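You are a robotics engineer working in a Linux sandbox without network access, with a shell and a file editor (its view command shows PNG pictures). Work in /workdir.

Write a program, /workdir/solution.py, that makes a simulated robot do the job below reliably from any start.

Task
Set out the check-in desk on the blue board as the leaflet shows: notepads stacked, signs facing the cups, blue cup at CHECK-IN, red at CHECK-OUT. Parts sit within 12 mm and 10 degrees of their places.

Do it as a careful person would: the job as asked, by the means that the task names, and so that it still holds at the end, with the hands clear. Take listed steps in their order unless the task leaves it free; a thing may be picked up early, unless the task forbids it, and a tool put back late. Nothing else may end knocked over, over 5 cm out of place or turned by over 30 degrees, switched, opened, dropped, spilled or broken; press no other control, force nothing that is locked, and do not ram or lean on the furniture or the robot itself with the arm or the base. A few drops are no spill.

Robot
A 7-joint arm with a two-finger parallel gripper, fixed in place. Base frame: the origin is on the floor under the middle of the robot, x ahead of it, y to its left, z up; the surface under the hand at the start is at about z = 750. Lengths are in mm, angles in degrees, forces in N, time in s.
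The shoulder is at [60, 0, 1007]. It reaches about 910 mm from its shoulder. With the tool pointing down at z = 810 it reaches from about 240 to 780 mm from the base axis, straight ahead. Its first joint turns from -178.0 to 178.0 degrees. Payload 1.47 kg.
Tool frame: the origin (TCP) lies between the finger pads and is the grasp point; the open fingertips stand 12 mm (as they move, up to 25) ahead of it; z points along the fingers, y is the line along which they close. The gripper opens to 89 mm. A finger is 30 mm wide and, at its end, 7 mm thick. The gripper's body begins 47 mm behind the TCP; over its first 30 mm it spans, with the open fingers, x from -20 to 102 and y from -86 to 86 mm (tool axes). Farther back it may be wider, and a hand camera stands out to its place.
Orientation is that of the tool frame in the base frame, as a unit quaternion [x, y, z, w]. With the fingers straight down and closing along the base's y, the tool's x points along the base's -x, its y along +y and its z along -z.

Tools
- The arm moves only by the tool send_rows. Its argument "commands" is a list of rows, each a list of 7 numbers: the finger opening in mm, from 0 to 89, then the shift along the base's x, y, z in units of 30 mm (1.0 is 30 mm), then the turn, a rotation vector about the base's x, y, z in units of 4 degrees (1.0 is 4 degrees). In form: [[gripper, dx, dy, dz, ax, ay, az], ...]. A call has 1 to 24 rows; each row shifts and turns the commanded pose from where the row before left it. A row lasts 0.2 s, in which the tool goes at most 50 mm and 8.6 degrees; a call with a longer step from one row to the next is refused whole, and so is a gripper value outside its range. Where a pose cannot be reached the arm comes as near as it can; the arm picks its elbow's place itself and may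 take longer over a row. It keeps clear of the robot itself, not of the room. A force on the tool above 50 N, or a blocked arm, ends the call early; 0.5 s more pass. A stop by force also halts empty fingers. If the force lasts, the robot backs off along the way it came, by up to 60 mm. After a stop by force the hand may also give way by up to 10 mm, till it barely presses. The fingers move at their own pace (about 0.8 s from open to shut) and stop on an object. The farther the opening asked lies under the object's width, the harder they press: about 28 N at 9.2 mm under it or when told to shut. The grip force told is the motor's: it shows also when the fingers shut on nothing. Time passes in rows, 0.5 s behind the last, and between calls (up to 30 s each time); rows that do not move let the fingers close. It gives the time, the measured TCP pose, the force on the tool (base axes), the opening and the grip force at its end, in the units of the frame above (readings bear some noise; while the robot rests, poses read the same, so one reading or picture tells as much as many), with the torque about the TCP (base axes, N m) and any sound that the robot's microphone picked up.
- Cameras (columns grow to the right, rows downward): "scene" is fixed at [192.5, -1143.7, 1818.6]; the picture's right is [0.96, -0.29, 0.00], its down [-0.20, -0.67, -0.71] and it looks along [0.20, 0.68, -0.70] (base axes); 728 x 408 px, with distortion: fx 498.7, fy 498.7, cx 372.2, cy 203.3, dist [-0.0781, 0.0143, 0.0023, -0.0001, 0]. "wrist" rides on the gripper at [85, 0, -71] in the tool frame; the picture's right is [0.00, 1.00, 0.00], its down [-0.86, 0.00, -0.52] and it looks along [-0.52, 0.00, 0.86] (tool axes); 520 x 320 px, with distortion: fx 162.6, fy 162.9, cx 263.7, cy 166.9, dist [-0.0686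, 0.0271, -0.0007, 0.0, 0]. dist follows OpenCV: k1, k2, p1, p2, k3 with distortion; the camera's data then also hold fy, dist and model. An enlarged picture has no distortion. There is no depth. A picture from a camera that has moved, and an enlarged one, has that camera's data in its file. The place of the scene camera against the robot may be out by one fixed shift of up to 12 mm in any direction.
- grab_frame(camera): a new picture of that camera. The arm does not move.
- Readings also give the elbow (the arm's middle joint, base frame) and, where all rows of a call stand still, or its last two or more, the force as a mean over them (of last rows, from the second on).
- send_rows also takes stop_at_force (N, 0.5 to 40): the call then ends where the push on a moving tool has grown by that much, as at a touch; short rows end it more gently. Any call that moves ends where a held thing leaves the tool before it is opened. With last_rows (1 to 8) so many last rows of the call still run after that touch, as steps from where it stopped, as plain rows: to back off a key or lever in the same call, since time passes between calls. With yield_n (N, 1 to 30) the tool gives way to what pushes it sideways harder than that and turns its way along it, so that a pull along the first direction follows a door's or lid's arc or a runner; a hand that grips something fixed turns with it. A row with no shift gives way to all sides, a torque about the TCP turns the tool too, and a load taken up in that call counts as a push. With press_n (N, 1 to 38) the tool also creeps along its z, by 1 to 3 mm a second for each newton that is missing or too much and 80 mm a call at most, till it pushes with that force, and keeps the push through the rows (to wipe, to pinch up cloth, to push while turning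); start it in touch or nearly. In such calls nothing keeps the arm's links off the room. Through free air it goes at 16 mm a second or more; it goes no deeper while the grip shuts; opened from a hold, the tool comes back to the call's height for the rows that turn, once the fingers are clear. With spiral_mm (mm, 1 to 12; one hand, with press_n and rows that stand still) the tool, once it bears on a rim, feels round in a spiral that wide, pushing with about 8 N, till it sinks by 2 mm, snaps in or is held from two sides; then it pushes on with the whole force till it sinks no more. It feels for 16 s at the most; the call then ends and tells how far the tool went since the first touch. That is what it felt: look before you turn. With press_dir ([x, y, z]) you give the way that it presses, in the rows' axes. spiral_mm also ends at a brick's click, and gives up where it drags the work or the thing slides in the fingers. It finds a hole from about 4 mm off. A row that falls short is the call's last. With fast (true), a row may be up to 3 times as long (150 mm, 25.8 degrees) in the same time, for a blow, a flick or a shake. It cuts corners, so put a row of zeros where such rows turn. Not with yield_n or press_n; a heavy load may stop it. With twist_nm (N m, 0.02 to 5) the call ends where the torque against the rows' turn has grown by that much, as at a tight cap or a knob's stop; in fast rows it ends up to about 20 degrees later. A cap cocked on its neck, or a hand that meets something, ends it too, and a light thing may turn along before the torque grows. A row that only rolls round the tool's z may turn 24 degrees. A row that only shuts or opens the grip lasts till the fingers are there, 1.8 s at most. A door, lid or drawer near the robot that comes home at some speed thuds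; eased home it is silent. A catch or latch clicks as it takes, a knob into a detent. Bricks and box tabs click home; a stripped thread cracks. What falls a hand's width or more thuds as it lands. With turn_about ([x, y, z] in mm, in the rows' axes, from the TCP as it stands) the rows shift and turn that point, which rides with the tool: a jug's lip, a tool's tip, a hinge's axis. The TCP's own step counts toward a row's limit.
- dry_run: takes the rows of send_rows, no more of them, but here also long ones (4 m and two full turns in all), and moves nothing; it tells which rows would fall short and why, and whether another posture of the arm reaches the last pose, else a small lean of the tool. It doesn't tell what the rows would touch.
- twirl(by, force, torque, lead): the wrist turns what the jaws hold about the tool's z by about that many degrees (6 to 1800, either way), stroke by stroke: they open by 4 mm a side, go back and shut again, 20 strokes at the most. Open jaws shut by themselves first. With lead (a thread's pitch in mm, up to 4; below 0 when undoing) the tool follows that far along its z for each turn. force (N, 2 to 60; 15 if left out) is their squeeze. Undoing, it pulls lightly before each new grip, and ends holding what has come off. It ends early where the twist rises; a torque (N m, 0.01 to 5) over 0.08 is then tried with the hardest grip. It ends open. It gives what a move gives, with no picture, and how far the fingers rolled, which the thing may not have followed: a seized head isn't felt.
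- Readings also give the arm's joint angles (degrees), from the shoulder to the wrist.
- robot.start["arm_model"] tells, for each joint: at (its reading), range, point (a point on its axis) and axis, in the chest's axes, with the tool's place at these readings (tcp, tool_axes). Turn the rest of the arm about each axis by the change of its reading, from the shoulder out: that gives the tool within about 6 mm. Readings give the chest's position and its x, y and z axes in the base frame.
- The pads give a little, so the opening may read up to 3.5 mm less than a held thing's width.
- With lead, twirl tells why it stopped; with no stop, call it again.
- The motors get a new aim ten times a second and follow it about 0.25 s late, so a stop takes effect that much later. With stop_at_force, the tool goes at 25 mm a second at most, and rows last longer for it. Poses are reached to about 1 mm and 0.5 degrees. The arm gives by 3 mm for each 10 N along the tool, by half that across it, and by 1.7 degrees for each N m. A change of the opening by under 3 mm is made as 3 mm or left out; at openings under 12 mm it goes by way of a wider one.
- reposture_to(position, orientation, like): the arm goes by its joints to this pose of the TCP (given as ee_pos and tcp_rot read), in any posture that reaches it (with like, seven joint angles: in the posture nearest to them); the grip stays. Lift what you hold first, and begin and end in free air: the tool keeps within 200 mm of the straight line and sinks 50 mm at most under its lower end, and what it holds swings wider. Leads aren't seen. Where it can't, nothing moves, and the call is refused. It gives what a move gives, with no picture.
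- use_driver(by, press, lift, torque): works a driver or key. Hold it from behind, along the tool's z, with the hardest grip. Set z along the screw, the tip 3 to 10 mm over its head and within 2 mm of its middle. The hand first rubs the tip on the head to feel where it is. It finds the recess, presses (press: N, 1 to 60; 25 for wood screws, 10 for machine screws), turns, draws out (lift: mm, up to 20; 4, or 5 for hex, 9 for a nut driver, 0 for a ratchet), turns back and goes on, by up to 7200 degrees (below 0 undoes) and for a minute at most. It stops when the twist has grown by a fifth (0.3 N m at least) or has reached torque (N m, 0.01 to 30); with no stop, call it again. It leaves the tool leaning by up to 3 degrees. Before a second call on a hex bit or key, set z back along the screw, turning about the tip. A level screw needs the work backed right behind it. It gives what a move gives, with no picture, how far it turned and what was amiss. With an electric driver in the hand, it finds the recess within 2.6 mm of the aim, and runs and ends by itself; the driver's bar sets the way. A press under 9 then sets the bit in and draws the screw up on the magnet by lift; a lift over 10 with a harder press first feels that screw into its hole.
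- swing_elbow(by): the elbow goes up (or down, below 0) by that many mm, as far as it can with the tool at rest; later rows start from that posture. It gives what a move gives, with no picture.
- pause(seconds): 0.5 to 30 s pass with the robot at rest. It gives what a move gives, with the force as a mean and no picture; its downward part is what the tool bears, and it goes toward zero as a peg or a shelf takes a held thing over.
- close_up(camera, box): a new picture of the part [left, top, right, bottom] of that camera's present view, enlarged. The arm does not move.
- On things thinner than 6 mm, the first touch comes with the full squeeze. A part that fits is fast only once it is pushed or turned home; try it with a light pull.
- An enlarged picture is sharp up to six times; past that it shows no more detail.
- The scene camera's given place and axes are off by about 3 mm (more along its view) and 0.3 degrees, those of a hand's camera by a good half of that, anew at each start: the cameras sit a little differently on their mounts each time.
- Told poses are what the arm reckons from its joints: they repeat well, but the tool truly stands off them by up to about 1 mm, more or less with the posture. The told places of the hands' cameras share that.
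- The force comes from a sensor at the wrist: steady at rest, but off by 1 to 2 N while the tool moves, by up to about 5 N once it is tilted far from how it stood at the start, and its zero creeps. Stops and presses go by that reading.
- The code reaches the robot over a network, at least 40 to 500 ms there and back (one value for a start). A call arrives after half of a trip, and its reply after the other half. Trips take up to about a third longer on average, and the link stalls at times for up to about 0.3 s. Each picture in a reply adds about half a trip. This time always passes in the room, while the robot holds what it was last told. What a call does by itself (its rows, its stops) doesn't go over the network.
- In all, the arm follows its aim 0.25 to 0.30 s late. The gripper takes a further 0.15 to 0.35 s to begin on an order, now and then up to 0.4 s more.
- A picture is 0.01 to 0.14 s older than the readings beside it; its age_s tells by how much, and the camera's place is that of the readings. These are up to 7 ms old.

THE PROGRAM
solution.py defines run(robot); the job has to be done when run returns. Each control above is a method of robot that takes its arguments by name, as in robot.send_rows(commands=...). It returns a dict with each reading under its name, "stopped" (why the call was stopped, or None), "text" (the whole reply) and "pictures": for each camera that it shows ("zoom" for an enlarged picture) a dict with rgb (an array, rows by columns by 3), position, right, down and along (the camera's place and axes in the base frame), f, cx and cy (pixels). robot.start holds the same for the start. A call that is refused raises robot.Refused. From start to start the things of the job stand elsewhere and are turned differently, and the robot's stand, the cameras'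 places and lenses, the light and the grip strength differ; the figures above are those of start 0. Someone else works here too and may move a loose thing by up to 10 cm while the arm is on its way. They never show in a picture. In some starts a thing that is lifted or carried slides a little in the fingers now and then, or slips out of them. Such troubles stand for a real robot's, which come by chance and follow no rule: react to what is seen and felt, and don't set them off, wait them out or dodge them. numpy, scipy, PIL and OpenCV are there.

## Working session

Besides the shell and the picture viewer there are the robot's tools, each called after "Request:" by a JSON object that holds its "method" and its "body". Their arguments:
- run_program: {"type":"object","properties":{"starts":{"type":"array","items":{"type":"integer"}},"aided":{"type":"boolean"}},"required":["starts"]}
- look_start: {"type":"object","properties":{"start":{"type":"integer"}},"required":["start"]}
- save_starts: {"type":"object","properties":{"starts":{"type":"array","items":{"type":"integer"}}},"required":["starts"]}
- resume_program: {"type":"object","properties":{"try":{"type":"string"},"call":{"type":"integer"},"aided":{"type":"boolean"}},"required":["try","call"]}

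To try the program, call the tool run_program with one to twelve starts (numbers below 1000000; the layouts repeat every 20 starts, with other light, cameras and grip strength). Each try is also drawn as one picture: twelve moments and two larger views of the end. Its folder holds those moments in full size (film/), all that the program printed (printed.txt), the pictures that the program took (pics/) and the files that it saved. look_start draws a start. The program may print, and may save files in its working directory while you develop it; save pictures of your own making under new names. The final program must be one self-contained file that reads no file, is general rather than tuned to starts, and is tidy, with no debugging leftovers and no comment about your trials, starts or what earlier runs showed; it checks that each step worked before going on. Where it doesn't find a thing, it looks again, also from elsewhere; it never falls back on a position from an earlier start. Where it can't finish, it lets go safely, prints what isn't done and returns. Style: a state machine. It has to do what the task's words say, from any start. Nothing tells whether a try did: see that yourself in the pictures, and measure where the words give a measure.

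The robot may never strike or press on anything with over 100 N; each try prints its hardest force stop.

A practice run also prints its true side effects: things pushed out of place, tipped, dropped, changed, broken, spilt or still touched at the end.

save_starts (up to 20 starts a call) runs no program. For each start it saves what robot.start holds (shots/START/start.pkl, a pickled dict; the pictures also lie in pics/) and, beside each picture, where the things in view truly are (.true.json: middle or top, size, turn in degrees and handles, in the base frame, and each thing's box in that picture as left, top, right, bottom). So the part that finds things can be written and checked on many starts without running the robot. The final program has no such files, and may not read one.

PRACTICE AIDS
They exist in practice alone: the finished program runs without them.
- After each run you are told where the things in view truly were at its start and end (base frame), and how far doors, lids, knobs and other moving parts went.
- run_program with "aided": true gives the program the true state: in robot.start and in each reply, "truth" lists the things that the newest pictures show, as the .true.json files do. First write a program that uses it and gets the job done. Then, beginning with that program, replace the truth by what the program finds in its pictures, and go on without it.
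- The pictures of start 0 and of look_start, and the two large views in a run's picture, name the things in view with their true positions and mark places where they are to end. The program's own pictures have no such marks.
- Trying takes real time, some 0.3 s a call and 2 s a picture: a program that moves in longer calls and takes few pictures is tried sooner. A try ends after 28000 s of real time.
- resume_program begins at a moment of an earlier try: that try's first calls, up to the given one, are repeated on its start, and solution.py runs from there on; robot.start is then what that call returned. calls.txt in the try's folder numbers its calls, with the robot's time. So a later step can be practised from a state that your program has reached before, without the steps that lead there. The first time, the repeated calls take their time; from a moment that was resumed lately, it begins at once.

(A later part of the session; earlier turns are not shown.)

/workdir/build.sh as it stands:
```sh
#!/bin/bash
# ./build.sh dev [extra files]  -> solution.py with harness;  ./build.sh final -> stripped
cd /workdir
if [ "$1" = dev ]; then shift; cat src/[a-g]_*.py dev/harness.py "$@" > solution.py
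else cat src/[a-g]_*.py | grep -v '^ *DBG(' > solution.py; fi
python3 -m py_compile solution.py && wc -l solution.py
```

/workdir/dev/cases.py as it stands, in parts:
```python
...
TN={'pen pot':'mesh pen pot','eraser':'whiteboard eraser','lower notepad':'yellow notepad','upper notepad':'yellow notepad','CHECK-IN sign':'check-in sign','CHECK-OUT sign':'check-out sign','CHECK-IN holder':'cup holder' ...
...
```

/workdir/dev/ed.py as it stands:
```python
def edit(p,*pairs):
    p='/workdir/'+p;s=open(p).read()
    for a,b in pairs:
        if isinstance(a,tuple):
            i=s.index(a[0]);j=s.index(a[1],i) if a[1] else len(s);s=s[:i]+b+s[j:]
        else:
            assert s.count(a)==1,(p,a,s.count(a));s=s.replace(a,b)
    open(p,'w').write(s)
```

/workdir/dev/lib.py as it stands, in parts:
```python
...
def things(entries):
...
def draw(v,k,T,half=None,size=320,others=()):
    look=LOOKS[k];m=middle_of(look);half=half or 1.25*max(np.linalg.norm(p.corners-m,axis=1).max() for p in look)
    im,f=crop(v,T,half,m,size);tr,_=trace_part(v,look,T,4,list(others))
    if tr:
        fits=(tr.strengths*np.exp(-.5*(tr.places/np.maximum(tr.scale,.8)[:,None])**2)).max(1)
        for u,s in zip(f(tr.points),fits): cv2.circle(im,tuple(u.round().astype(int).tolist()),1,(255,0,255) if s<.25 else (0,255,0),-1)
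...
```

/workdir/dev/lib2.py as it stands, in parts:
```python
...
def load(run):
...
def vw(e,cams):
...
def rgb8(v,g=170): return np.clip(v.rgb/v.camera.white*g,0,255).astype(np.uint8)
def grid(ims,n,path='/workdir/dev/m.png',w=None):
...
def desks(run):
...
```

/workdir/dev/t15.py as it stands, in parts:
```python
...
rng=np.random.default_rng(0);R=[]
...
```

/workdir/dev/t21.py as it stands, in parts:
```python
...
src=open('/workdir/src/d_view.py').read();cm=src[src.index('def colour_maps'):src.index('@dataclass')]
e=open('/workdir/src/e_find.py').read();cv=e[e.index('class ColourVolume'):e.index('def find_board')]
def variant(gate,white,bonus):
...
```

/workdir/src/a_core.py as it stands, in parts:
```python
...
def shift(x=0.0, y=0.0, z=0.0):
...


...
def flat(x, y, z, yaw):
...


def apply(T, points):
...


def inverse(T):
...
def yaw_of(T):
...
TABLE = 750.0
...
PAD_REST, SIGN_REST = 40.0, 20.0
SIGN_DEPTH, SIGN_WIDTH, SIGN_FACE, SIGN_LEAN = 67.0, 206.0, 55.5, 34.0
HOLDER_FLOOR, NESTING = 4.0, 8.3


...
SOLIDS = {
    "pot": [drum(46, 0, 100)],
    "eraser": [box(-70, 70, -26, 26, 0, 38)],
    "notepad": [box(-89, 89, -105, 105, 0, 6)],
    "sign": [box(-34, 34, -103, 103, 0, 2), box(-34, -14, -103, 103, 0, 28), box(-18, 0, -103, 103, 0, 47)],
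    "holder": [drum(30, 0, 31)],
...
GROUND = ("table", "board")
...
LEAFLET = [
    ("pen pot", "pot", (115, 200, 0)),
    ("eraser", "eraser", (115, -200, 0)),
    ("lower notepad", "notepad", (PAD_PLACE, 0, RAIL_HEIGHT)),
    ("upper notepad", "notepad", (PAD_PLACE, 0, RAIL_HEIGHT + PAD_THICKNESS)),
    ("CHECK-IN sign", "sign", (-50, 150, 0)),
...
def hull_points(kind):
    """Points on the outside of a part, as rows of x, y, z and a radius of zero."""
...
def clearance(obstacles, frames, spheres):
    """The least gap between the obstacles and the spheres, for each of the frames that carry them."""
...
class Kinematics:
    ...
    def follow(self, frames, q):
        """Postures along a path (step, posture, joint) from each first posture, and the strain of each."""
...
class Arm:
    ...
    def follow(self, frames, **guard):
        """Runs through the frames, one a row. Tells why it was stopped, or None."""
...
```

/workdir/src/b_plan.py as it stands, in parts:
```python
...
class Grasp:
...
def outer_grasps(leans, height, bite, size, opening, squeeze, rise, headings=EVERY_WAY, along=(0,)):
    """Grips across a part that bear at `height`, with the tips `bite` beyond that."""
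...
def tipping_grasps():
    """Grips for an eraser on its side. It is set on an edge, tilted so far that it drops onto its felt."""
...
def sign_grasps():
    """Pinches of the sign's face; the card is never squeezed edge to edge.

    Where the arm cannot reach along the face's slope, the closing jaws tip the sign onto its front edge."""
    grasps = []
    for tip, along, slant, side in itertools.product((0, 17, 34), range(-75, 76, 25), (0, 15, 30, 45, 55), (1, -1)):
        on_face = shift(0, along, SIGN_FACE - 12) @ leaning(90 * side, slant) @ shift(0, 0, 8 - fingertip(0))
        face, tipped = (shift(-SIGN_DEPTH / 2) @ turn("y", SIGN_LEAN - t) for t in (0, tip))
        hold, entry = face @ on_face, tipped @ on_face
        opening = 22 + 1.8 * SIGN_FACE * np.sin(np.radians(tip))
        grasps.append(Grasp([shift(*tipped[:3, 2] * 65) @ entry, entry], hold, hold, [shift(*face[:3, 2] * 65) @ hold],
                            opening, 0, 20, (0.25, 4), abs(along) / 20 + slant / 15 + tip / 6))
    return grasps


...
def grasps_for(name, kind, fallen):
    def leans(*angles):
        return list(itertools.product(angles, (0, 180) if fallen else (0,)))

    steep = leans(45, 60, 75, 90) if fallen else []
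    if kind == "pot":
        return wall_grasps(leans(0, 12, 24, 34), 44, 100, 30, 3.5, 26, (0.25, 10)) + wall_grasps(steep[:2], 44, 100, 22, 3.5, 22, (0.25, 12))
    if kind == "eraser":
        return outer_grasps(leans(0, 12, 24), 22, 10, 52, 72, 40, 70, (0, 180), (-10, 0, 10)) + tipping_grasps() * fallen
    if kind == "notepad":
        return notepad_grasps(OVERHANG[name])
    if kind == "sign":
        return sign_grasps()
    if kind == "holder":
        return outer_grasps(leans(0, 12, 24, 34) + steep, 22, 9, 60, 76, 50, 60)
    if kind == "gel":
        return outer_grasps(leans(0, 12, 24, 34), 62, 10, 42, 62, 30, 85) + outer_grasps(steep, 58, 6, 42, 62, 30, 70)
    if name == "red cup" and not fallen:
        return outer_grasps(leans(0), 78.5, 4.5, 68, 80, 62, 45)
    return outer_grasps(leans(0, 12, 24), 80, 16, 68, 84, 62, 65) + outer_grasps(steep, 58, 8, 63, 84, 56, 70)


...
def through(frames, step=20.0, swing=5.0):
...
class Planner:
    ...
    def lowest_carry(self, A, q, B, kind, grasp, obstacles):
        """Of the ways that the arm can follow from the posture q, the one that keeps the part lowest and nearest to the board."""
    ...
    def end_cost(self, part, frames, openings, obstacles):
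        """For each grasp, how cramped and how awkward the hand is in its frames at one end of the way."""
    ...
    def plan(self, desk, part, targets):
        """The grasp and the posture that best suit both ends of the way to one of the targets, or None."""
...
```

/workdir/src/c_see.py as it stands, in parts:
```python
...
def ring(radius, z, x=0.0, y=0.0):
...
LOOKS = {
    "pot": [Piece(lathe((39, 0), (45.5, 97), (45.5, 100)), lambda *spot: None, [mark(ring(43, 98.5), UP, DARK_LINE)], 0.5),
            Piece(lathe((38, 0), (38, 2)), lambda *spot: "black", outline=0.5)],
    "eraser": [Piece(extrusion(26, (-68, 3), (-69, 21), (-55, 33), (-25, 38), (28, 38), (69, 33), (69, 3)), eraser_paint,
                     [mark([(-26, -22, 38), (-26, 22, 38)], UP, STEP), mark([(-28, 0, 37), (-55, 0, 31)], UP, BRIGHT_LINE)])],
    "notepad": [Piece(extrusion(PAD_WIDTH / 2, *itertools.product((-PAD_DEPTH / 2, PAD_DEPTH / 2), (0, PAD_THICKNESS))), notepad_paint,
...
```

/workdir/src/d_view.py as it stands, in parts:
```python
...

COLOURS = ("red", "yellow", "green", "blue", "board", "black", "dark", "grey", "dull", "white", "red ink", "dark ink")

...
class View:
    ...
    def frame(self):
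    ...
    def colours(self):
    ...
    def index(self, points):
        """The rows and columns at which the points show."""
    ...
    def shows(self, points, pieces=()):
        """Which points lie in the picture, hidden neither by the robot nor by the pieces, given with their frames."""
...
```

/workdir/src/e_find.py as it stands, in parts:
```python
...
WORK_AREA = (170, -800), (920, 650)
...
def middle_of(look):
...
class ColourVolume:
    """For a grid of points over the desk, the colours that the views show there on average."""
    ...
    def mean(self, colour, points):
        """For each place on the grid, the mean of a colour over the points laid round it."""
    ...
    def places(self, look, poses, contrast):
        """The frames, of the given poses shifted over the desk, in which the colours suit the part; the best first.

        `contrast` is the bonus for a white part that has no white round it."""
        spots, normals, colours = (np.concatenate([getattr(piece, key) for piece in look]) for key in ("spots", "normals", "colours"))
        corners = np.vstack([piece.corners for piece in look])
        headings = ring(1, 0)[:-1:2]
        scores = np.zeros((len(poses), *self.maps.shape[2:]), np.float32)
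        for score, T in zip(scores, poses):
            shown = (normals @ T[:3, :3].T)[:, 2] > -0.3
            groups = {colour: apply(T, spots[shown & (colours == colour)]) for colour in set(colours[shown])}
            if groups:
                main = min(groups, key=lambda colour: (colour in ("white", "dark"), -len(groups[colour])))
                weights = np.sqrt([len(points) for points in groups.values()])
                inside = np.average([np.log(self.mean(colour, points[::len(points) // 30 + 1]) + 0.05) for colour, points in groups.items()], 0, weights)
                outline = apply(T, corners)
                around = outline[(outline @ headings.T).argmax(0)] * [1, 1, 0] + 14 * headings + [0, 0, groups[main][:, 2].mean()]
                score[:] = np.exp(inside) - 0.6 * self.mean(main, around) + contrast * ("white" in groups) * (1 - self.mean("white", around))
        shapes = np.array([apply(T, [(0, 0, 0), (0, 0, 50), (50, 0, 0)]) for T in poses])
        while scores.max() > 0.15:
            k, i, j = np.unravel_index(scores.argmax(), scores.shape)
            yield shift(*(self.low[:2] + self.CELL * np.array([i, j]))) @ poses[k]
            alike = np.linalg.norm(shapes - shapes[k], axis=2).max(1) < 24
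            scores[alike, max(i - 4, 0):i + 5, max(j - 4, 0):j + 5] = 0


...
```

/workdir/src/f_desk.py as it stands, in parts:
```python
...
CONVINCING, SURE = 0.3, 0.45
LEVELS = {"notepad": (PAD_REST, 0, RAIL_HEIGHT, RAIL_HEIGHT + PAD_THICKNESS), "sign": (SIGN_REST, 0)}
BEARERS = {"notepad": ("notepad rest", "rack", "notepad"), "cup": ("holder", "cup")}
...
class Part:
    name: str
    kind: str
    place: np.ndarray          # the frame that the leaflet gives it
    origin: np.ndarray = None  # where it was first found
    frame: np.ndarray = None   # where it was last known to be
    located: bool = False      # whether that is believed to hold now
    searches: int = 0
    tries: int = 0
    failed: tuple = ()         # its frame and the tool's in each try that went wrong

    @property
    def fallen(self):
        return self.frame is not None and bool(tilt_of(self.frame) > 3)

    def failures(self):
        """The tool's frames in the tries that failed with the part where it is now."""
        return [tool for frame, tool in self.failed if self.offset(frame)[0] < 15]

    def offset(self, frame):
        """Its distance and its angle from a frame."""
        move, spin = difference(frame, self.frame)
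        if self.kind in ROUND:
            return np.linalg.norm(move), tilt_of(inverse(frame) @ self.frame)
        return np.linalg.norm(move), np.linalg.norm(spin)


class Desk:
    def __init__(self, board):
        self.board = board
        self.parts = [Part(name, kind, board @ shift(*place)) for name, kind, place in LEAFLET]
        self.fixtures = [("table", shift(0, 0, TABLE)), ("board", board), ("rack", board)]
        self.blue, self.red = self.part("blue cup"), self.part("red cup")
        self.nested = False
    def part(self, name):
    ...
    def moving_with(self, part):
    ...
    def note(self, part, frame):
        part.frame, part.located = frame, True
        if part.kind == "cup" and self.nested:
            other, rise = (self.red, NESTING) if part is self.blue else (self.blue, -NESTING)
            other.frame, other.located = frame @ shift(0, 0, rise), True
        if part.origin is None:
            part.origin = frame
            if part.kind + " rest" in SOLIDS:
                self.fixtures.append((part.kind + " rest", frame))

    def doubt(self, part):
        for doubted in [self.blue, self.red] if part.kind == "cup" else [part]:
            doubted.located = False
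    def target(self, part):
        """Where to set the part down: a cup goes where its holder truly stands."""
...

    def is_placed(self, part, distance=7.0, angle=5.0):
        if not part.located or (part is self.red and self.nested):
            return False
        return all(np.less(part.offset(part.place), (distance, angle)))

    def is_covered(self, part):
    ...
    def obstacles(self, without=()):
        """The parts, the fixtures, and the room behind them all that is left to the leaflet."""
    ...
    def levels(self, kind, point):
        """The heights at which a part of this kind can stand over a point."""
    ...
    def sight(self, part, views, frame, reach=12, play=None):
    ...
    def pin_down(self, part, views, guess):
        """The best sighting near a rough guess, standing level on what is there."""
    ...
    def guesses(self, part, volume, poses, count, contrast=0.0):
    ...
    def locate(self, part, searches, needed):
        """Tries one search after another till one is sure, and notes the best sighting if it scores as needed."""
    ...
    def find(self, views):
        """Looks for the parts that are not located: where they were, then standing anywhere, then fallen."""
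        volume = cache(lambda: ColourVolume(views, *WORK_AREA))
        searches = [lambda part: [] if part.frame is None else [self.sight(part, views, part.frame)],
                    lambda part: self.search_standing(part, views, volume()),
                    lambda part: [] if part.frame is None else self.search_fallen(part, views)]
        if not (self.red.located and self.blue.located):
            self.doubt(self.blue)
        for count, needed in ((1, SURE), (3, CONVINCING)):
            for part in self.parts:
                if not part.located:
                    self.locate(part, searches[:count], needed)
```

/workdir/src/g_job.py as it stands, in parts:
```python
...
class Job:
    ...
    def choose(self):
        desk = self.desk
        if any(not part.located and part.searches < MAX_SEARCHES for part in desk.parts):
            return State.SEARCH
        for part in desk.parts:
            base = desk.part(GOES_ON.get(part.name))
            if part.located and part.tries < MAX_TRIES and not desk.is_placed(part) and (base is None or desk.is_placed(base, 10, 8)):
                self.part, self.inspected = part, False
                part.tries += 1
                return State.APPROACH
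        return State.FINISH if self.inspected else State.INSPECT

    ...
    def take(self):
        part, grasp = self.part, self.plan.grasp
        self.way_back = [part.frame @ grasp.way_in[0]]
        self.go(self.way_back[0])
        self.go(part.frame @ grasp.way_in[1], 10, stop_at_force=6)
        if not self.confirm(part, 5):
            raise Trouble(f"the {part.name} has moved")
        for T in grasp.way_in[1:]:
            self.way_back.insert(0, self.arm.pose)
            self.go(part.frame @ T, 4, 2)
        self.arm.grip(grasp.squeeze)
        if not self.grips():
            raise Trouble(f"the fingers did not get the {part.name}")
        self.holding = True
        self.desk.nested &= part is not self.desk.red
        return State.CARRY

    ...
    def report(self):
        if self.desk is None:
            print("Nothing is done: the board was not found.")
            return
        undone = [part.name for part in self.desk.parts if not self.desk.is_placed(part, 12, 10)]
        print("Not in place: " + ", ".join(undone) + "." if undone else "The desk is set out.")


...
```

```bash
cd /workdir/dev && cat > t26.py <<'E'
from cases import *
r,name=sys.argv[1:3]
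L,B,cams=load(r);es=[e for e in L if e['tag'].startswith('SURVEY')][:19];views=[vw(e,cams) for e in es];del L
th=things(es);d=Desk(B);S.DBG=lambda *a:None
p=d.part(name);T=[T for k,T,t in th if t['name']==TN[name]][0]
print('truth',T[:3,3],yaw_of(T));s=d.sight(p,views,T);print('at truth',s.edges,s.colours,s.coverage)
vol=ColourVolume(views,*WORK_AREA)
poses=[flat(0,0,TABLE+2+level,yaw) for level in LEVELS.get(p.kind,[0])[:2] for yaw in range(0,360,10)]
for g in d.guesses(p,vol,poses,25):
    s=d.pin_down(p,views,g);print(g[:3,3].round(),round(yaw_of(g)),'->',s.frame[:3,3].round(),round(yaw_of(s.frame)),round(s.edges,2),round(s.colours,2))
ims=[draw(v,name,T) for v in views if v.shows(apply(T,middle_of(LOOKS[name]))[None])[0]]
grid(ims,3)
E
OMP_NUM_THREADS=1 python3 t26.py 018_start86 'CHECK-IN sign'
```

```text
truth [ 732. -449.  770.] -98.00000000000003
at truth 0.6478813159347091 0.8902075089631144 4.144437560079283
[ 795. -200.  752.] 170 -> [ 785. -176.  750.] -177 0.28 0.64
[ 520. -500.  772.] -110 -> [ 537. -506.  770.] -116 0.12 0.83
[820. 120. 752.] 130 -> [815. 117. 750.] 123 0.1 0.75
[ 775. -485.  752.] -70 -> [ 777. -492.  750.] -83 0.13 0.71
[ 760. -400.  772.] 80 -> [ 821. -395.  770.] 82 0.21 0.9
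[ 800. -235.  752.] 180 -> [ 786. -205.  750.] -177 0.26 0.62
[ 755. -460.  772.] -80 -> [ 763. -477.  770.] -90 0.15 0.65
[ 710. -450.  752.] -140 -> [ 725. -448.  750.] -140 0.11 0.72
[745. 190. 752.] -90 -> [748. 188. 750.] -89 0.19 0.85
[690. 220. 752.] 90 -> [693. 237. 750.] 91 0.18 0.41
[ 770. -435.  752.] 140 -> [ 778. -415.  750.] 143 0.08 0.86
[ 555. -510.  772.] -100 -> [ 557. -505.  770.] -90 0.15 0.78
[ 830. -450.  752.] 10 -> [ 825. -455.  750.] 6 0.1 0.74
[785.  70. 752.] 180 -> [786.  19. 750.] 176 0.2 0.89
[ 750. -410.  772.] 130 -> [ 747. -418.  770.] 142 0.07 0.83
[ 765. -440.  752.] 100 -> [ 749. -448.  750.] 95 0.19 0.65
[ 785. -460.  752.] -50 -> [ 797. -451.  750.] -37 0.11 0.69
[ 825. -425.  752.] 0 -> [ 820. -432.  750.] 9 0.08 0.67
[ 815. -255.  752.] -140 -> [ 813. -206.  750.] -161 0.2 0.76
[780.  45. 752.] 180 -> [774.  23. 750.] -177 0.28 0.66
[720. 180. 752.] -80 -> [751. 188. 750.] -89 0.19 0.86
[ 770. -475.  752.] -100 -> [ 742. -467.  750.] -98 0.36 0.85
[ 725. -400.  772.] 110 -> [ 721. -395.  770.] 120 0.11 0.81
[ 770. -400.  772.] 160 -> [ 772. -395.  770.] 172 0.06 0.84
[690. 295. 752.] 90 -> [689. 294. 750.] 94 0.1 0.53
```

```bash
cd /workdir && cat > dev/t27.py <<'E'
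"""true placement error (board frame) after each VERIFY, with the grasp used"""
import glob,re,sys,numpy as np
PL={'pen pot':(115,200),'eraser':(115,-200),'lower notepad':(97,0),'upper notepad':(97,0),'CHECK-IN sign':(-50,150),'CHECK-OUT sign':(-50,-150),'CHECK-IN holder':(-140,150),'CHECK-OUT holder':(-140,-150),'blue cup':(-140,150),'red cup':(-140,-150),'hand gel':(-140,0)}
R={}
for pre in sys.argv[2:]:
  for d in sorted(glob.glob(f'/workdir/runs/{pre}_*')):
    y0=None;plan=''
    for l in open(d+'/printed.txt'):
        if l.startswith('  calibrated'): y0=round(float(l[l.index('[')+1:l.index(']')].split()[1])/50)*50
        if l.startswith('  plan'): plan=l.strip()
        if l.startswith('  confirm') and 'VERIFY ERR' in l:
            n=l[10:l.index('[')-1];a=[np.array(x.split(),float) for x in re.findall(r'\[([^\]]*)\]',l)]
            t=a[0]-a[2][:3];e=t[:2]-(445,y0)-PL[n];R.setdefault(n,[]).append((d[-2:],e.round(0),a[1][1],plan))
for n,v in R.items():
    E=np.array([x[1] for x in v]);print(f'{n:17s} n={len(E)} mean {E.mean(0).round(1)} sd {E.std(0).round(1)} max {np.hypot(*E.T).max():.1f} ang {max(x[2] for x in v)}')
    if sys.argv[1] in n:
        for x in sorted(v,key=lambda x:x[1][0]): print('   ',x[0],x[1],x[2],x[3][x[3].index('('):][:80])
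E
python3 dev/t27.py sign 015 018
```

```text
pen pot           n=20 mean [-0.3 -0.5] sd [1.3 1.5] max 3.2 ang 0.1
eraser            n=19 mean [ 0.9 -0.2] sd [0.9 0.9] max 3.6 ang 0.7
lower notepad     n=19 mean [ 0.1 -0.2] sd [0.4 2.1] max 5.0 ang 0.3
upper notepad     n=19 mean [0.2 1.1] sd [0.4 1.9] max 5.0 ang 0.9
CHECK-IN sign     n=22 mean [-2.1  0.5] sd [2.  1.6] max 7.6 ang 1.6
    79 [-7.  3.] 1.5 (9.2, 6.1, (51.207933301801404), [-0.48, 0.5, -0.72], [-1.0, 17.0, 48.0], [-34.0
    86 [-7.  2.] 0.1 (17.0, 7.7, (77.86337105672763), [-0.48, 0.5, -0.72], [-1.0, -8.0, 48.0], [-34.0
    76 [-5.  3.] 1.2 (21.6, 11.2, (77.86337105672763), [-0.4, 0.71, -0.59], [-3.0, 39.0, 45.0], [-36.
    81 [-4.  1.] 0.4 (13.9, 7.7, (77.86337105672763), [-0.48, 0.5, -0.72], [-1.0, -8.0, 48.0], [-32.0
    77 [-3. -1.] 0.2 (16.8, 8.9, (77.86337105672763), [-0.48, 0.5, -0.72], [-1.0, 17.0, 48.0], [-38.0
    87 [-3. -1.] 0.1 (16.7, 8.9, (77.86337105672763), [-0.48, 0.5, -0.72], [-1.0, 17.0, 48.0], [-38.0
    70 [-2.  2.] 0.4 (13.9, 6.1, (51.207933301801404), [-0.48, 0.5, -0.72], [-1.0, 17.0, 48.0], [-41.
    75 [-2. -1.] 1.0 (13.9, 8.9, (77.86337105672763), [-0.48, 0.5, -0.72], [-1.0, 17.0, 48.0], [-33.0
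    82 [-2.  0.] 0.0 (13.8, 4.8, (51.207933301801404), [-0.48, 0.5, -0.72], [-1.0, -8.0, 48.0], [-36.
    84 [-2.  0.] 0.1 (19.3, 7.7, (77.86337105672763), [-0.48, 0.5, -0.72], [-1.0, -8.0, 48.0], [-40.0
    91 [-2.  0.] 0.6 (11.2, 8.9, (77.86337105672763), [-0.48, 0.5, -0.72], [-1.0, 17.0, 48.0], [-26.0
    92 [-2.  4.] 1.1 (33.2, 11.4, (77.86337105672763), [-0.48, 0.5, -0.72], [-1.0, -83.0, 48.0], [-49
    73 [-1.  0.] 0.1 (15.6, 8.3, (51.207933301801404), [-0.4, 0.71, -0.59], [-3.0, 39.0, 45.0], [-49.
    74 [-1. -1.] 0.1 (11.3, 4.8, (51.207933301801404), [-0.48, 0.5, -0.72], [-1.0, -8.0, 48.0], [-33.
    78 [-1. -1.] 0.1 (8.3, 6.1, (51.207933301801404), [-0.48, 0.5, -0.72], [-1.0, 17.0, 48.0], [-33.0
    80 [-1.  0.] 0.8 (28.5, 9.9, (77.86337105672763), [-0.4, 0.71, -0.59], [-3.0, 14.0, 45.0], [-40.0
    83 [-1. -1.] 0.0 (9.4, 4.8, (51.207933301801404), [-0.48, 0.5, -0.72], [-1.0, -8.0, 48.0], [-38.0
    85 [-1.  1.] 0.1 (14.3, 4.8, (51.207933301801404), [-0.48, 0.5, -0.72], [-1.0, -8.0, 48.0], [-41.
    71 [ 0. -2.] 0.2 (8.3, 5.8, (22.0), [-0.48, 0.5, -0.72], [-1.0, -83.0, 48.0], [-45.0, 49.0, 0.0, 
    72 [0. 1.] 1.6 (33.7, 11.4, (77.86337105672763), [-0.48, 0.5, -0.72], [-1.0, -83.0, 48.0], [-49
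    79 [0. 2.] 0.1 (2.3, 0.0, (22.0), [-0.56, -0.0, -0.83], [-0.0, 0.0, 49.0], [17.0, 19.0, -0.0, 1
    86 [0. 1.] 0.1 (2.7, 0.0, (22.0), [-0.56, -0.0, -0.83], [-0.0, 0.0, 49.0], [6.0, 16.0, -0.0, 11
CHECK-OUT sign    n=21 mean [-2.8 -0.1] sd [2.  1.2] max 8.2 ang 1.7
    79 [-8. -2.] 1.7 (12.8, 6.1, (51.207933301801404), [-0.48, -0.5, -0.72], [-1.0, -17.0, 48.0], [35
    92 [-6.  0.] 0.1 (5.3, 3.8, (51.207933301801404), [-0.54, -0.26, -0.8], [-1.0, 4.0, 49.0], [21.0,
    77 [-5.  0.] 0.2 (6.8, 3.8, (51.207933301801404), [-0.54, -0.26, -0.8], [-1.0, 4.0, 49.0], [27.0,
    78 [-5. -2.] 1.0 (16.0, 10.4, (77.86337105672763), [-0.54, -0.26, -0.8], [-1.0, 79.0, 49.0], [33.
    81 [-5.  0.] 0.2 (9.3, 6.1, (51.207933301801404), [-0.48, -0.5, -0.72], [-1.0, -17.0, 48.0], [34.
    71 [-4.  0.] 0.3 (8.7, 5.8, (51.207933301801404), [-0.4, -0.71, -0.59], [-3.0, 11.0, 45.0], [63.0
    70 [-3. -1.] 0.1 (7.3, 3.8, (51.207933301801404), [-0.54, -0.26, -0.8], [-1.0, 4.0, 49.0], [27.0,
    74 [-3.  1.] 0.3 (11.3, 8.9, (77.86337105672763), [-0.48, -0.5, -0.72], [-1.0, -17.0, 48.0], [32.
    76 [-3.  0.] 0.4 (8.1, 6.1, (51.207933301801404), [-0.48, -0.5, -0.72], [-1.0, -17.0, 48.0], [31.
    72 [-2.  0.] 0.2 (5.3, 3.8, (51.207933301801404), [-0.54, -0.26, -0.8], [-1.0, 4.0, 49.0], [21.0,
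    79 [-2.  2.] 0.3 (2.3, 0.0, (22.0), [-0.56, -0.0, -0.83], [-0.0, 0.0, 49.0], [-16.0, 19.0, -1.0, 
    85 [-2.  2.] 0.1 (9.2, 6.1, (51.207933301801404), [-0.48, -0.5, -0.72], [-1.0, -17.0, 48.0], [29.
    86 [-2.  1.] 0.2 (3.5, 1.2, (22.0), [-0.56, -0.0, -0.83], [-0.0, -25.0, 49.0], [-22.0, 22.0, -1.0
    87 [-2.  1.] 0.3 (8.1, 6.1, (51.207933301801404), [-0.48, -0.5, -0.72], [-1.0, -17.0, 48.0], [30.
    73 [-1.  1.] 0.2 (8.0, 3.2, (22.0), [-0.48, -0.5, -0.72], [-1.0, -17.0, 48.0], [35.0, 51.0, -5.0,
    75 [-1. -1.] 0.2 (8.3, 6.1, (51.207933301801404), [-0.48, -0.5, -0.72], [-1.0, -17.0, 48.0], [33.
    80 [-1. -1.] 0.2 (8.1, 6.1, (51.207933301801404), [-0.48, -0.5, -0.72], [-1.0, -17.0, 48.0], [29.
    82 [-1.  0.] 0.3 (9.4, 6.1, (51.207933301801404), [-0.48, -0.5, -0.72], [-1.0, -17.0, 48.0], [31.
    83 [-1. -1.] 0.7 (11.5, 6.1, (51.207933301801404), [-0.48, -0.5, -0.72], [-1.0, -17.0, 48.0], [33
    91 [-1.  0.] 0.1 (11.5, 8.9, (77.86337105672763), [-0.48, -0.5, -0.72], [-1.0, -17.0, 48.0], [33.
    84 [ 0. -2.] 0.0 (8.6, 6.1, (51.207933301801404), [-0.48, -0.5, -0.72], [-1.0, -17.0, 48.0], [28.
CHECK-IN holder   n=20 mean [-0.4  0. ] sd [0.6 1. ] max 2.2 ang 0.0
CHECK-OUT holder  n=20 mean [-0.  -0.1] sd [0.7 0.9] max 2.8 ang 0.0
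blue cup          n=20 mean [-0.4  0.7] sd [0.7 1. ] max 2.2 ang 0.1
red cup           n=20 mean [-0.4  0.2] sd [1.3 1.5] max 4.2 ang 0.1
hand gel          n=21 mean [-0.3 -0.5] sd [0.8 1.4] max 3.6 ang 0.0
```

View /workdir/dev/m.png

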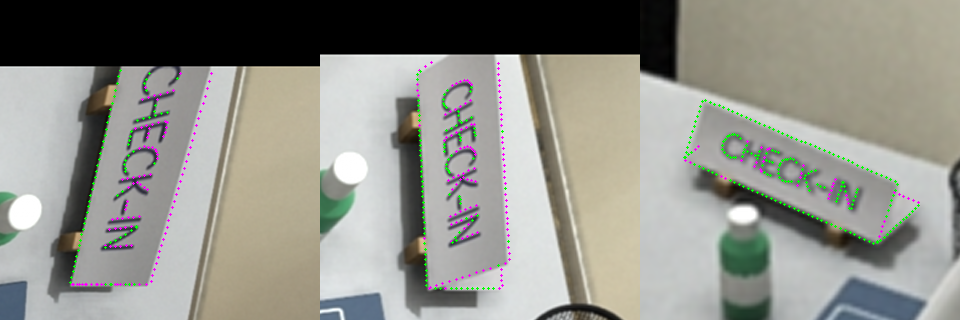

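```bash
cd /workdir/dev && cat > t28.py <<'E'
from cases import *
r,name=sys.argv[1:3]
L,B,cams=load(r);es=[e for e in L if e['tag'].startswith('SURVEY')][:19];views=[vw(e,cams) for e in es];del L
th=things(es);T=[T for k,T,t in th if t['name']==TN[name]][0]
vol=ColourVolume(views,*WORK_AREA);ims=[]
c=apply(T,middle_of(LOOKS[name]))
for v in views:
    if v.shows(c[None])[0]:
        m=np.dstack([v.colours[...,COLOURS.index(k)] for k in('red ink','dark ink','white')]);m[...,2]//=3
        ims+=[rgb8(v),m]
M=[np.dstack([vol.maps[COLOURS.index(k),l] for k in('red ink','dark ink','white')])*[255,255,80] for l in(1,3)]
ims+=[m[::-1,::-1].astype(np.uint8) for m in M]
grid(ims,2,w=520)
E
OMP_NUM_THREADS=1 python3 t28.py 018_start86 'CHECK-IN sign'
```

```text
(no output)
```

View /workdir/dev/m.png

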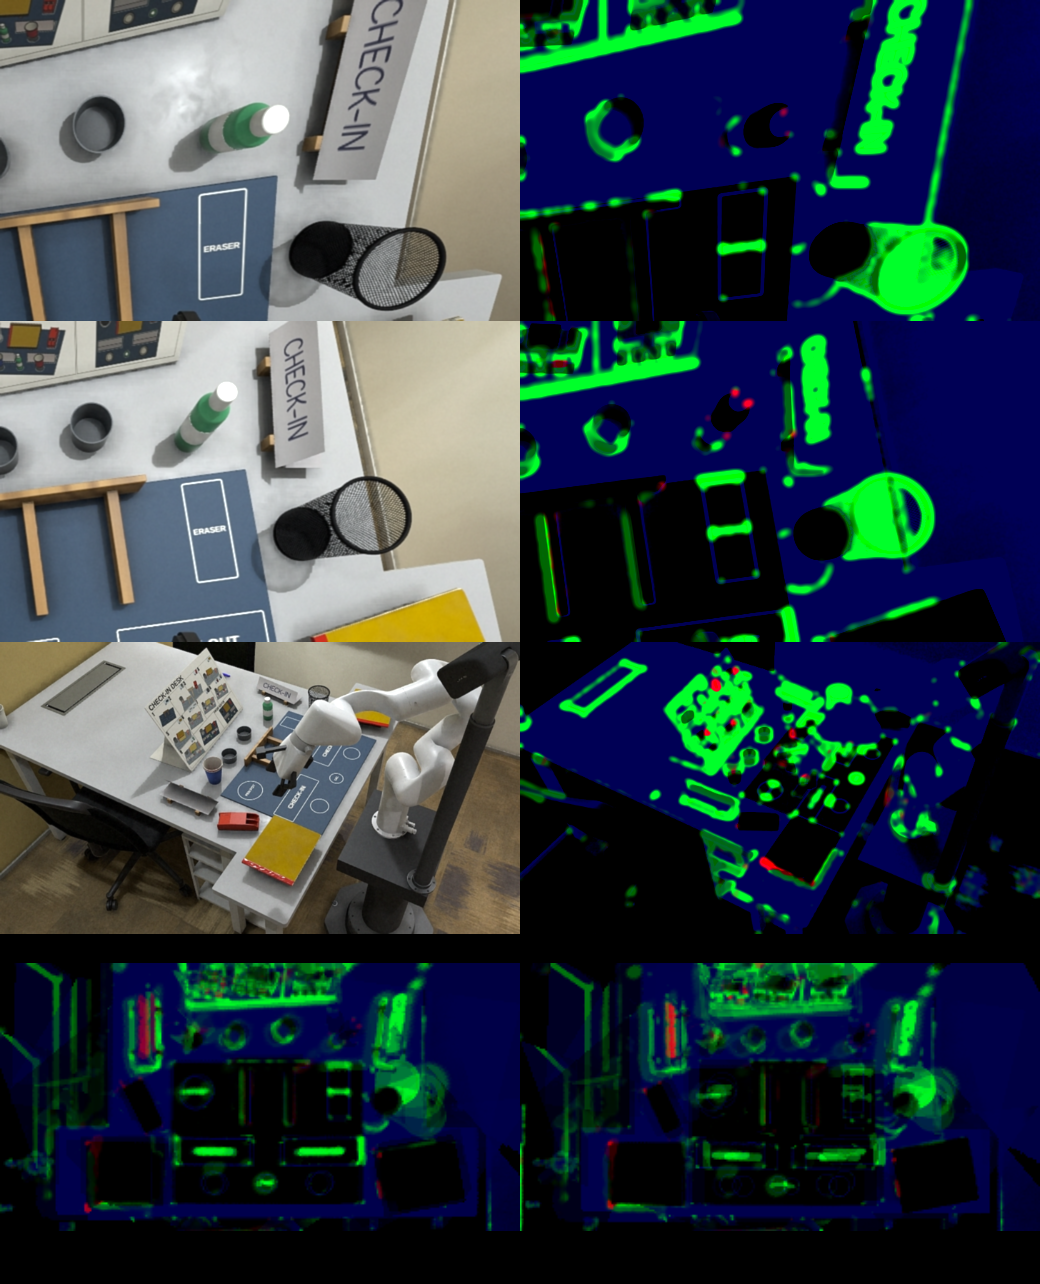

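```bash
cd /workdir/dev && cat > t29.py <<'E'
from cases import *
r,name=sys.argv[1:3]
L,B,cams=load(r);es=[e for e in L if e['tag'].startswith('SURVEY')][:19];views=[vw(e,cams) for e in es];del L
th=things(es);T0=[T for k,T,t in th if t['name']==TN[name]][0]
vol=ColourVolume(views,*WORK_AREA);look=LOOKS[name]
spots, normals, colours = (np.concatenate([getattr(piece, key) for piece in look]) for key in ("spots", "normals", "colours"))
corners = np.vstack([piece.corners for piece in look]);headings = ring(1, 0)[:-1:2]
for x,y,z,yaw in [(732,-449,772,-100),(732,-449,772,-90),(795,-200,752,170),(520,-500,772,-110),(755,-460,772,-80),(770,-475,752,-100),(760,-400,772,80),(690,295,752,90)]:
    T=flat(0,0,z,yaw);i,j=((np.array([x,y])-vol.low[:2])/5).round().astype(int)
    shown = (normals @ T[:3, :3].T)[:, 2] > -0.3
    groups = {colour: apply(T, spots[shown & (colours == colour)]) for colour in set(colours[shown])}
    outline = apply(T, corners)
    around = outline[(outline @ headings.T).argmax(0)] * [1, 1, 0] + 14 * headings + [0, 0, groups['dark ink'][:, 2].mean()]
    print(x,y,z,yaw,{c:(len(p),vol.mean(c,p[::len(p)//30+1])[i,j].round(2)) for c,p in groups.items()},vol.mean('dark ink',around)[i,j].round(2),vol.mean('dark ink',groups['white'])[i,j].round(2))
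E
OMP_NUM_THREADS=1 python3 t29.py 018_start86 'CHECK-IN sign'
```

```text
732 -449 772 -100 {np.str_('white'): (370, np.float32(0.8)), np.str_('dark ink'): (70, np.float32(0.92))} 0.28 0.3
732 -449 772 -90 {np.str_('white'): (370, np.float32(0.77)), np.str_('dark ink'): (70, np.float32(0.83))} 0.41 0.34
795 -200 752 170 {np.str_('white'): (370, np.float32(0.82)), np.str_('dark ink'): (70, np.float32(0.73))} 0.04 0.25
520 -500 772 -110 {np.str_('white'): (370, np.float32(0.8)), np.str_('dark ink'): (70, np.float32(0.7))} 0.01 0.22
755 -460 772 -80 {np.str_('white'): (370, np.float32(0.79)), np.str_('dark ink'): (70, np.float32(0.72))} 0.02 0.25
770 -475 752 -100 {np.str_('white'): (370, np.float32(0.75)), np.str_('dark ink'): (70, np.float32(0.81))} 0.04 0.39
760 -400 772 80 {np.str_('white'): (370, np.float32(0.83)), np.str_('dark ink'): (70, np.float32(0.66))} 0.03 0.24
690 295 752 90 {np.str_('white'): (370, np.float32(0.87)), np.str_('dark ink'): (70, np.float32(0.48))} 0.0 0.12
```

```bash
cd /workdir/dev && cat > t30.py <<'E'
from cases import *
def places(self,look,poses,wa,wi,ww):
    spots, normals, colours = (np.concatenate([getattr(piece, key) for piece in look]) for key in ("spots", "normals", "colours"))
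    corners = np.vstack([piece.corners for piece in look]);headings = ring(1, 0)[:-1:2]
    scores = np.zeros((len(poses), *self.maps.shape[2:]), np.float32)
    for score, T in zip(scores, poses):
        shown = (normals @ T[:3, :3].T)[:, 2] > -0.3
        groups = {colour: apply(T, spots[shown & (colours == colour)]) for colour in set(colours[shown])}
        main = min(groups, key=lambda colour: (colour in ("white", "dark"), -len(groups[colour])))
        weights = np.array([len(points) for points in groups.values()])**wi
        inside = np.average([np.log(self.mean(colour, points[::len(points) // 30 + 1]) + 0.05) for colour, points in groups.items()], 0, weights)
        outline = apply(T, corners)
        around = outline[(outline @ headings.T).argmax(0)] * [1, 1, 0] + 14 * headings + [0, 0, groups[main][:, 2].mean()]
        score[:] = np.exp(inside) - wa * self.mean(main, around)
    shapes = np.array([apply(T, [(0, 0, 0), (0, 0, 50), (50, 0, 0)]) for T in poses])
    while scores.max() > 0.15:
        k, i, j = np.unravel_index(scores.argmax(), scores.shape)
        yield shift(*(self.low[:2] + self.CELL * np.array([i, j]))) @ poses[k]
        alike = np.linalg.norm(shapes - shapes[k], axis=2).max(1) < 24
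        scores[alike, max(i - 4, 0):i + 5, max(j - 4, 0):j + 5] = 0
V=[(0.6,.5,0),(0,.5,0),(0,0,0),(0.15,0,0),(0.3,0,0)]
for r in sys.argv[1:]:
    L,B,cams=load(r);es=[e for e in L if e['tag'].startswith('SURVEY')][:19];views=[vw(e,cams) for e in es];del L
    th=things(es);vol=ColourVolume(views,*WORK_AREA);row=[]
    poses=[flat(0,0,TABLE+2+level,yaw) for level in (20,0) for yaw in range(0,360,10)]
    for name in('CHECK-IN sign','CHECK-OUT sign'):
        T=[T for k,T,t in th if t['name']==TN[name]][0];rk=[]
        for v in V:
            n=99
            for i,g in enumerate(itertools.islice(places(vol,LOOKS[name],poses,*v),60)):
                d=inverse(T)@g
                if abs(d[0,3])<13 and abs(d[1,3])<45 and abs(d[2,3])<5 and abs(yaw_of(d))<9: n=i;break
            rk.append(n)
        row.append(rk)
    print(r,row,flush=True)
E
cd /workdir/runs; A=$(ls -d 015_* 018_*); cd ../dev; (OMP_NUM_THREADS=1 python3 t30.py $(echo $A | cut -d' ' -f1-10) > a.txt &  OMP_NUM_THREADS=1 python3 t30.py $(echo $A | cut -d' ' -f11-) > b.txt; wait); cat a.txt b.txt
```

```text
015_start70 [[0, 0, 0, 0, 0], [0, 0, 0, 0, 0]]
015_start71 [[0, 0, 0, 0, 0], [0, 0, 0, 0, 0]]
015_start72 [[1, 4, 0, 0, 0], [0, 0, 0, 0, 0]]
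015_start73 [[3, 0, 0, 0, 0], [0, 0, 0, 0, 0]]
015_start74 [[3, 0, 0, 0, 0], [0, 0, 0, 0, 0]]
015_start75 [[0, 0, 0, 0, 0], [0, 0, 0, 0, 0]]
015_start76 [[46, 1, 0, 1, 3], [0, 0, 0, 0, 0]]
015_start77 [[21, 0, 0, 0, 32], [0, 0, 0, 0, 0]]
018_start78 [[1, 0, 0, 0, 0], [0, 0, 0, 0, 0]]
018_start79 [[3, 0, 0, 0, 0], [0, 0, 0, 0, 0]]
018_start80 [[0, 1, 0, 0, 0], [0, 0, 0, 0, 0]]
018_start81 [[2, 0, 0, 0, 0], [0, 0, 0, 0, 0]]
018_start82 [[99, 0, 0, 1, 5], [0, 0, 0, 0, 0]]
018_start83 [[0, 0, 0, 0, 0], [0, 0, 0, 0, 0]]
018_start84 [[3, 0, 0, 0, 0], [0, 0, 0, 0, 0]]
018_start85 [[0, 0, 0, 0, 0], [0, 0, 0, 0, 0]]
018_start86 [[49, 1, 0, 0, 1], [0, 0, 0, 0, 0]]
018_start87 [[28, 0, 0, 0, 3], [0, 0, 0, 0, 0]]
018_start91 [[1, 0, 0, 0, 0], [0, 0, 0, 0, 0]]
018_start92 [[28, 0, 0, 0, 0], [0, 0, 0, 0, 0]]
```

```bash
cd /workdir && cp -r src old/src_1000 && cat > /tmp/e.py <<'E'
import sys;sys.path.insert(0,'dev')
from ed import edit
edit('src/e_find.py',
('''                weights = np.sqrt([len(points) for points in groups.values()])
                inside = np.average([np.log(self.mean(colour, points[::len(points) // 30 + 1]) + 0.05) for colour, points in groups.items()], 0, weights)
''','''                lettered = main.endswith("ink")
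                weights = [1 if lettered else np.sqrt(len(points)) for points in groups.values()]
                inside = np.average([np.log(self.mean(colour, points[::len(points) // 30 + 1]) + 0.05) for colour, points in groups.items()], 0, weights)
'''),
('''score[:] = np.exp(inside) - 0.6 * self.mean(main, around) + contrast * ("white" in groups) * (1 - self.mean("white", around))''',
'''score[:] = (np.exp(inside) - 0.6 * (not lettered) * self.mean(main, around)
                            + contrast * ("white" in groups) * (1 - self.mean("white", around)))'''))
edit('src/f_desk.py',
('''    def is_placed(self, part, distance=7.0, angle=5.0):
        if not part.located or (part is self.red and self.nested):
            return False
        return all(np.less(part.offset(part.place), (distance, angle)))
''','''    def is_placed(self, part, slack=0.0):
        return part.located and part.is_home(slack) and not (part is self.red and self.nested)
'''),
('''        return np.linalg.norm(move), np.linalg.norm(spin)
''','''        return np.linalg.norm(move), np.linalg.norm(spin)

    def is_home(self, slack=0.0):
        """Whether it was at its place when last seen, with room to spare for errors of sight."""
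        if self.frame is None:
            return False
        x, y, z = (self.frame - self.place)[:3, 3]
        return max(np.hypot(x, y), abs(z)) < 8.5 + slack and self.offset(self.place)[1] < 6.5 + slack
'''),
('''        for count, needed in ((1, SURE), (3, CONVINCING)):
            for part in self.parts:
                if not part.located:
                    self.locate(part, searches[:count], needed)
''','''        for count in (1, 3):
            for part in self.parts:
                if not part.located:
                    self.locate(part, searches[:count], CONVINCING if count > 1 or part.is_home() else SURE)
'''),
('''        if part.origin is None:
            part.origin = frame
            if part.kind + " rest" in SOLIDS:
                self.fixtures.append((part.kind + " rest", frame))
''','''        if part.origin is None:
            part.origin = frame
        if not part.taken and part.kind in RESTS and frame[2, 3] > TABLE + RESTS[part.kind] - 5:
            rest = part.kind + " rest"
            if not any(kind == rest and np.linalg.norm((T - frame)[:3, 3]) < 10 for kind, T in self.fixtures):
                self.fixtures.append((rest, frame))
'''),
('''    searches: int = 0
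''','''    taken: bool = False        # whether it has been in the hand
    searches: int = 0
'''),
('''LEVELS = {''','''RESTS = {"notepad": PAD_REST, "sign": SIGN_REST}
LEVELS = {'''))
edit('src/g_job.py',
('desk.is_placed(base, 10, 8)','desk.is_placed(base, 2)'),
('self.desk.is_placed(part, 12, 10)','self.desk.is_placed(part, 3.5)'),
('''        self.holding = True
''','''        self.holding = part.taken = True
'''))
edit('src/b_plan.py',
('''        hold, entry = face @ on_face, tipped @ on_face
''','''        hold, entry = face @ on_face, tipped @ on_face
        landing = shift(SIGN_SAG) @ hold
'''),
('''entry], hold, hold, [shift(*face[:3, 2] * 65) @ hold],''','''entry], hold, landing, [shift(*face[:3, 2] * 65) @ landing],'''))
edit('src/a_core.py',
('''HOLDER_FLOOR, NESTING = 4.0, 8.3
''','''SIGN_SAG = 2.0   # a sign that hangs by its face lands this much nearer
HOLDER_FLOOR, NESTING = 4.0, 8.3
'''))
E
python3 /tmp/e.py && cat > dev/t31.py <<'E'
"""coverage of grasps for parts that land upright along their way"""
from cases import *
S.DBG=lambda *a:None
P=Planner(KIN);rng=np.random.default_rng(0);N={};bad=[]
FN='/workdir/dev/drops31.pkl'
if not os.path.exists(FN):
  C=[]
  for r in [f'018_start{s}' for s in(78,79,80,81,82,83,87,92)]:
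    seen=set()
    for tag,desk,s in desks(r):
        if not tag.startswith('APPROACH') or tag in seen: continue
        seen.add(tag);p=desk.part(tag[9:])
        if p.kind=='notepad': continue
        pl=P.plan(desk,p,[desk.target(p)])
        if not pl: continue
        g=pl.grasp;q=KIN.follow(through([p.frame@T for T in g.way_in]),pl.posture[None])[0][-1,0]
        way=P.lowest_carry(p.frame@g.way_in[-1],q,pl.goal@g.landing,p.kind,g,desk.obstacles(desk.moving_with(p)))
        F=[T@inverse(g.hold) for T in way];fr=[]
        things=[o for o in desk.obstacles(desk.moving_with(p)) if o[0] not in GROUND]
        for i in range(40):
            T=F[rng.integers(len(F))];xy=T[:2,3]+rng.normal(0,15,2);G=flat(*xy,0,yaw_of(T)+rng.normal(0,8));G[2,3]=desk.levels(p.kind,np.r_[xy,750]).min()
            if clearance(things,G@shift(0,0,.5),hull_points(p.kind))[0]>0: fr.append(G)
        C.append((r,tag,fr[:12]))
  pickle.dump(C,open(FN,'wb'))
for r,tag,fr in pickle.load(open(FN,'rb')):
    desk=[d for t,d,s in desks(r) if t==tag][0];p=desk.part(tag[9:]);p.taken=True
    if len(sys.argv)>1 and p.kind not in sys.argv[1:]: continue
    grasps=grasps_for(p.name,p.kind,False,*([True] if 'cramped' in grasps_for.__code__.co_varnames else []))
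    for G in fr:
        desk.note(p,G)
        first=P.end_cost(G,[g.way_in[:2] for g in grasps],[g.opening for g in grasps],desk.around(p,G))
        n=N.setdefault(p.name,[0,0,0]);n[0]+=1;n[1]+=first.min()>=100;n[2]+=100>first.min()>14
        if first.min()>=100: bad.append((p.name,r[-2:],(inverse(desk.board)@G)[:3,3].round().tolist(),round(yaw_of(G))))
print(N)
for b in bad: print(b)
E
cd dev && time OMP_NUM_THREADS=1 python3 t31.py | cut -c1-400
```

```text
{'pen pot': [96, np.int64(0), np.int64(0)], 'eraser': [96, np.int64(6), np.int64(2)], 'CHECK-IN sign': [96, np.int64(0), np.int64(0)], 'CHECK-OUT sign': [74, np.int64(0), np.int64(0)], 'CHECK-IN holder': [96, np.int64(0), np.int64(0)], 'CHECK-OUT holder': [96, np.int64(0), np.int64(0)], 'blue cup': [96, np.int64(0), np.int64(0)], 'red cup': [46, np.int64(0), np.int64(0)], 'hand gel': [96, np.int64
('eraser', '78', [40.0, 96.0, 0.0], 4)
('eraser', '79', [72.0, 274.0, -6.0], 11)
('eraser', '79', [18.0, -26.0, 0.0], 6)
('eraser', '80', [102.0, 127.0, 0.0], 7)
('eraser', '80', [97.0, 274.0, -6.0], 17)
('eraser', '81', [33.0, -99.0, 0.0], -7)
real	3m30.717s
user	3m25.902s
sys	0m2.557s
```

```bash
cd /workdir && cat > /tmp/e.py <<'E'
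import sys;sys.path.insert(0,'dev')
from ed import edit
edit('src/b_plan.py',
('''        return outer_grasps(leans(0, 12, 24), 22, 10, 52, 72, 40, 70, (0, 180), (-10, 0, 10)) + tipping_grasps() * fallen
''','''        along = (0, -10, 10, -28, 28, -45, 45)
        cramped = outer_grasps(leans(0, 12, 24), 31, 4, 52, 62, 40, 60, (0, 180), along)
        return (outer_grasps(leans(0, 12, 24), 22, 10, 52, 72, 40, 70, (0, 180), along)
                + [replace(grasp, cost=grasp.cost + 12) for grasp in cramped] + tipping_grasps() * fallen)
'''))
E
python3 /tmp/e.py; cd dev; OMP_NUM_THREADS=1 python3 t31.py eraser | cut -c1-400; cd ..; cat > dev/drop_3.py <<'E'
def CHOOSE_DROPS(rng): return list(rng.choice([n for n,k,_ in LEAFLET if k!='notepad'],3,replace=False))
E
./build.sh dev dev/drop.py dev/drop_3.py
```

```text
1935 solution.py
Traceback (most recent call last):
  File "/workdir/dev/t31.py", line 28, in <module>
    grasps=grasps_for(p.name,p.kind,False,*([True] if 'cramped' in grasps_for.__code__.co_varnames else []))
TypeError: grasps_for() takes 3 positional arguments but 4 were given
```

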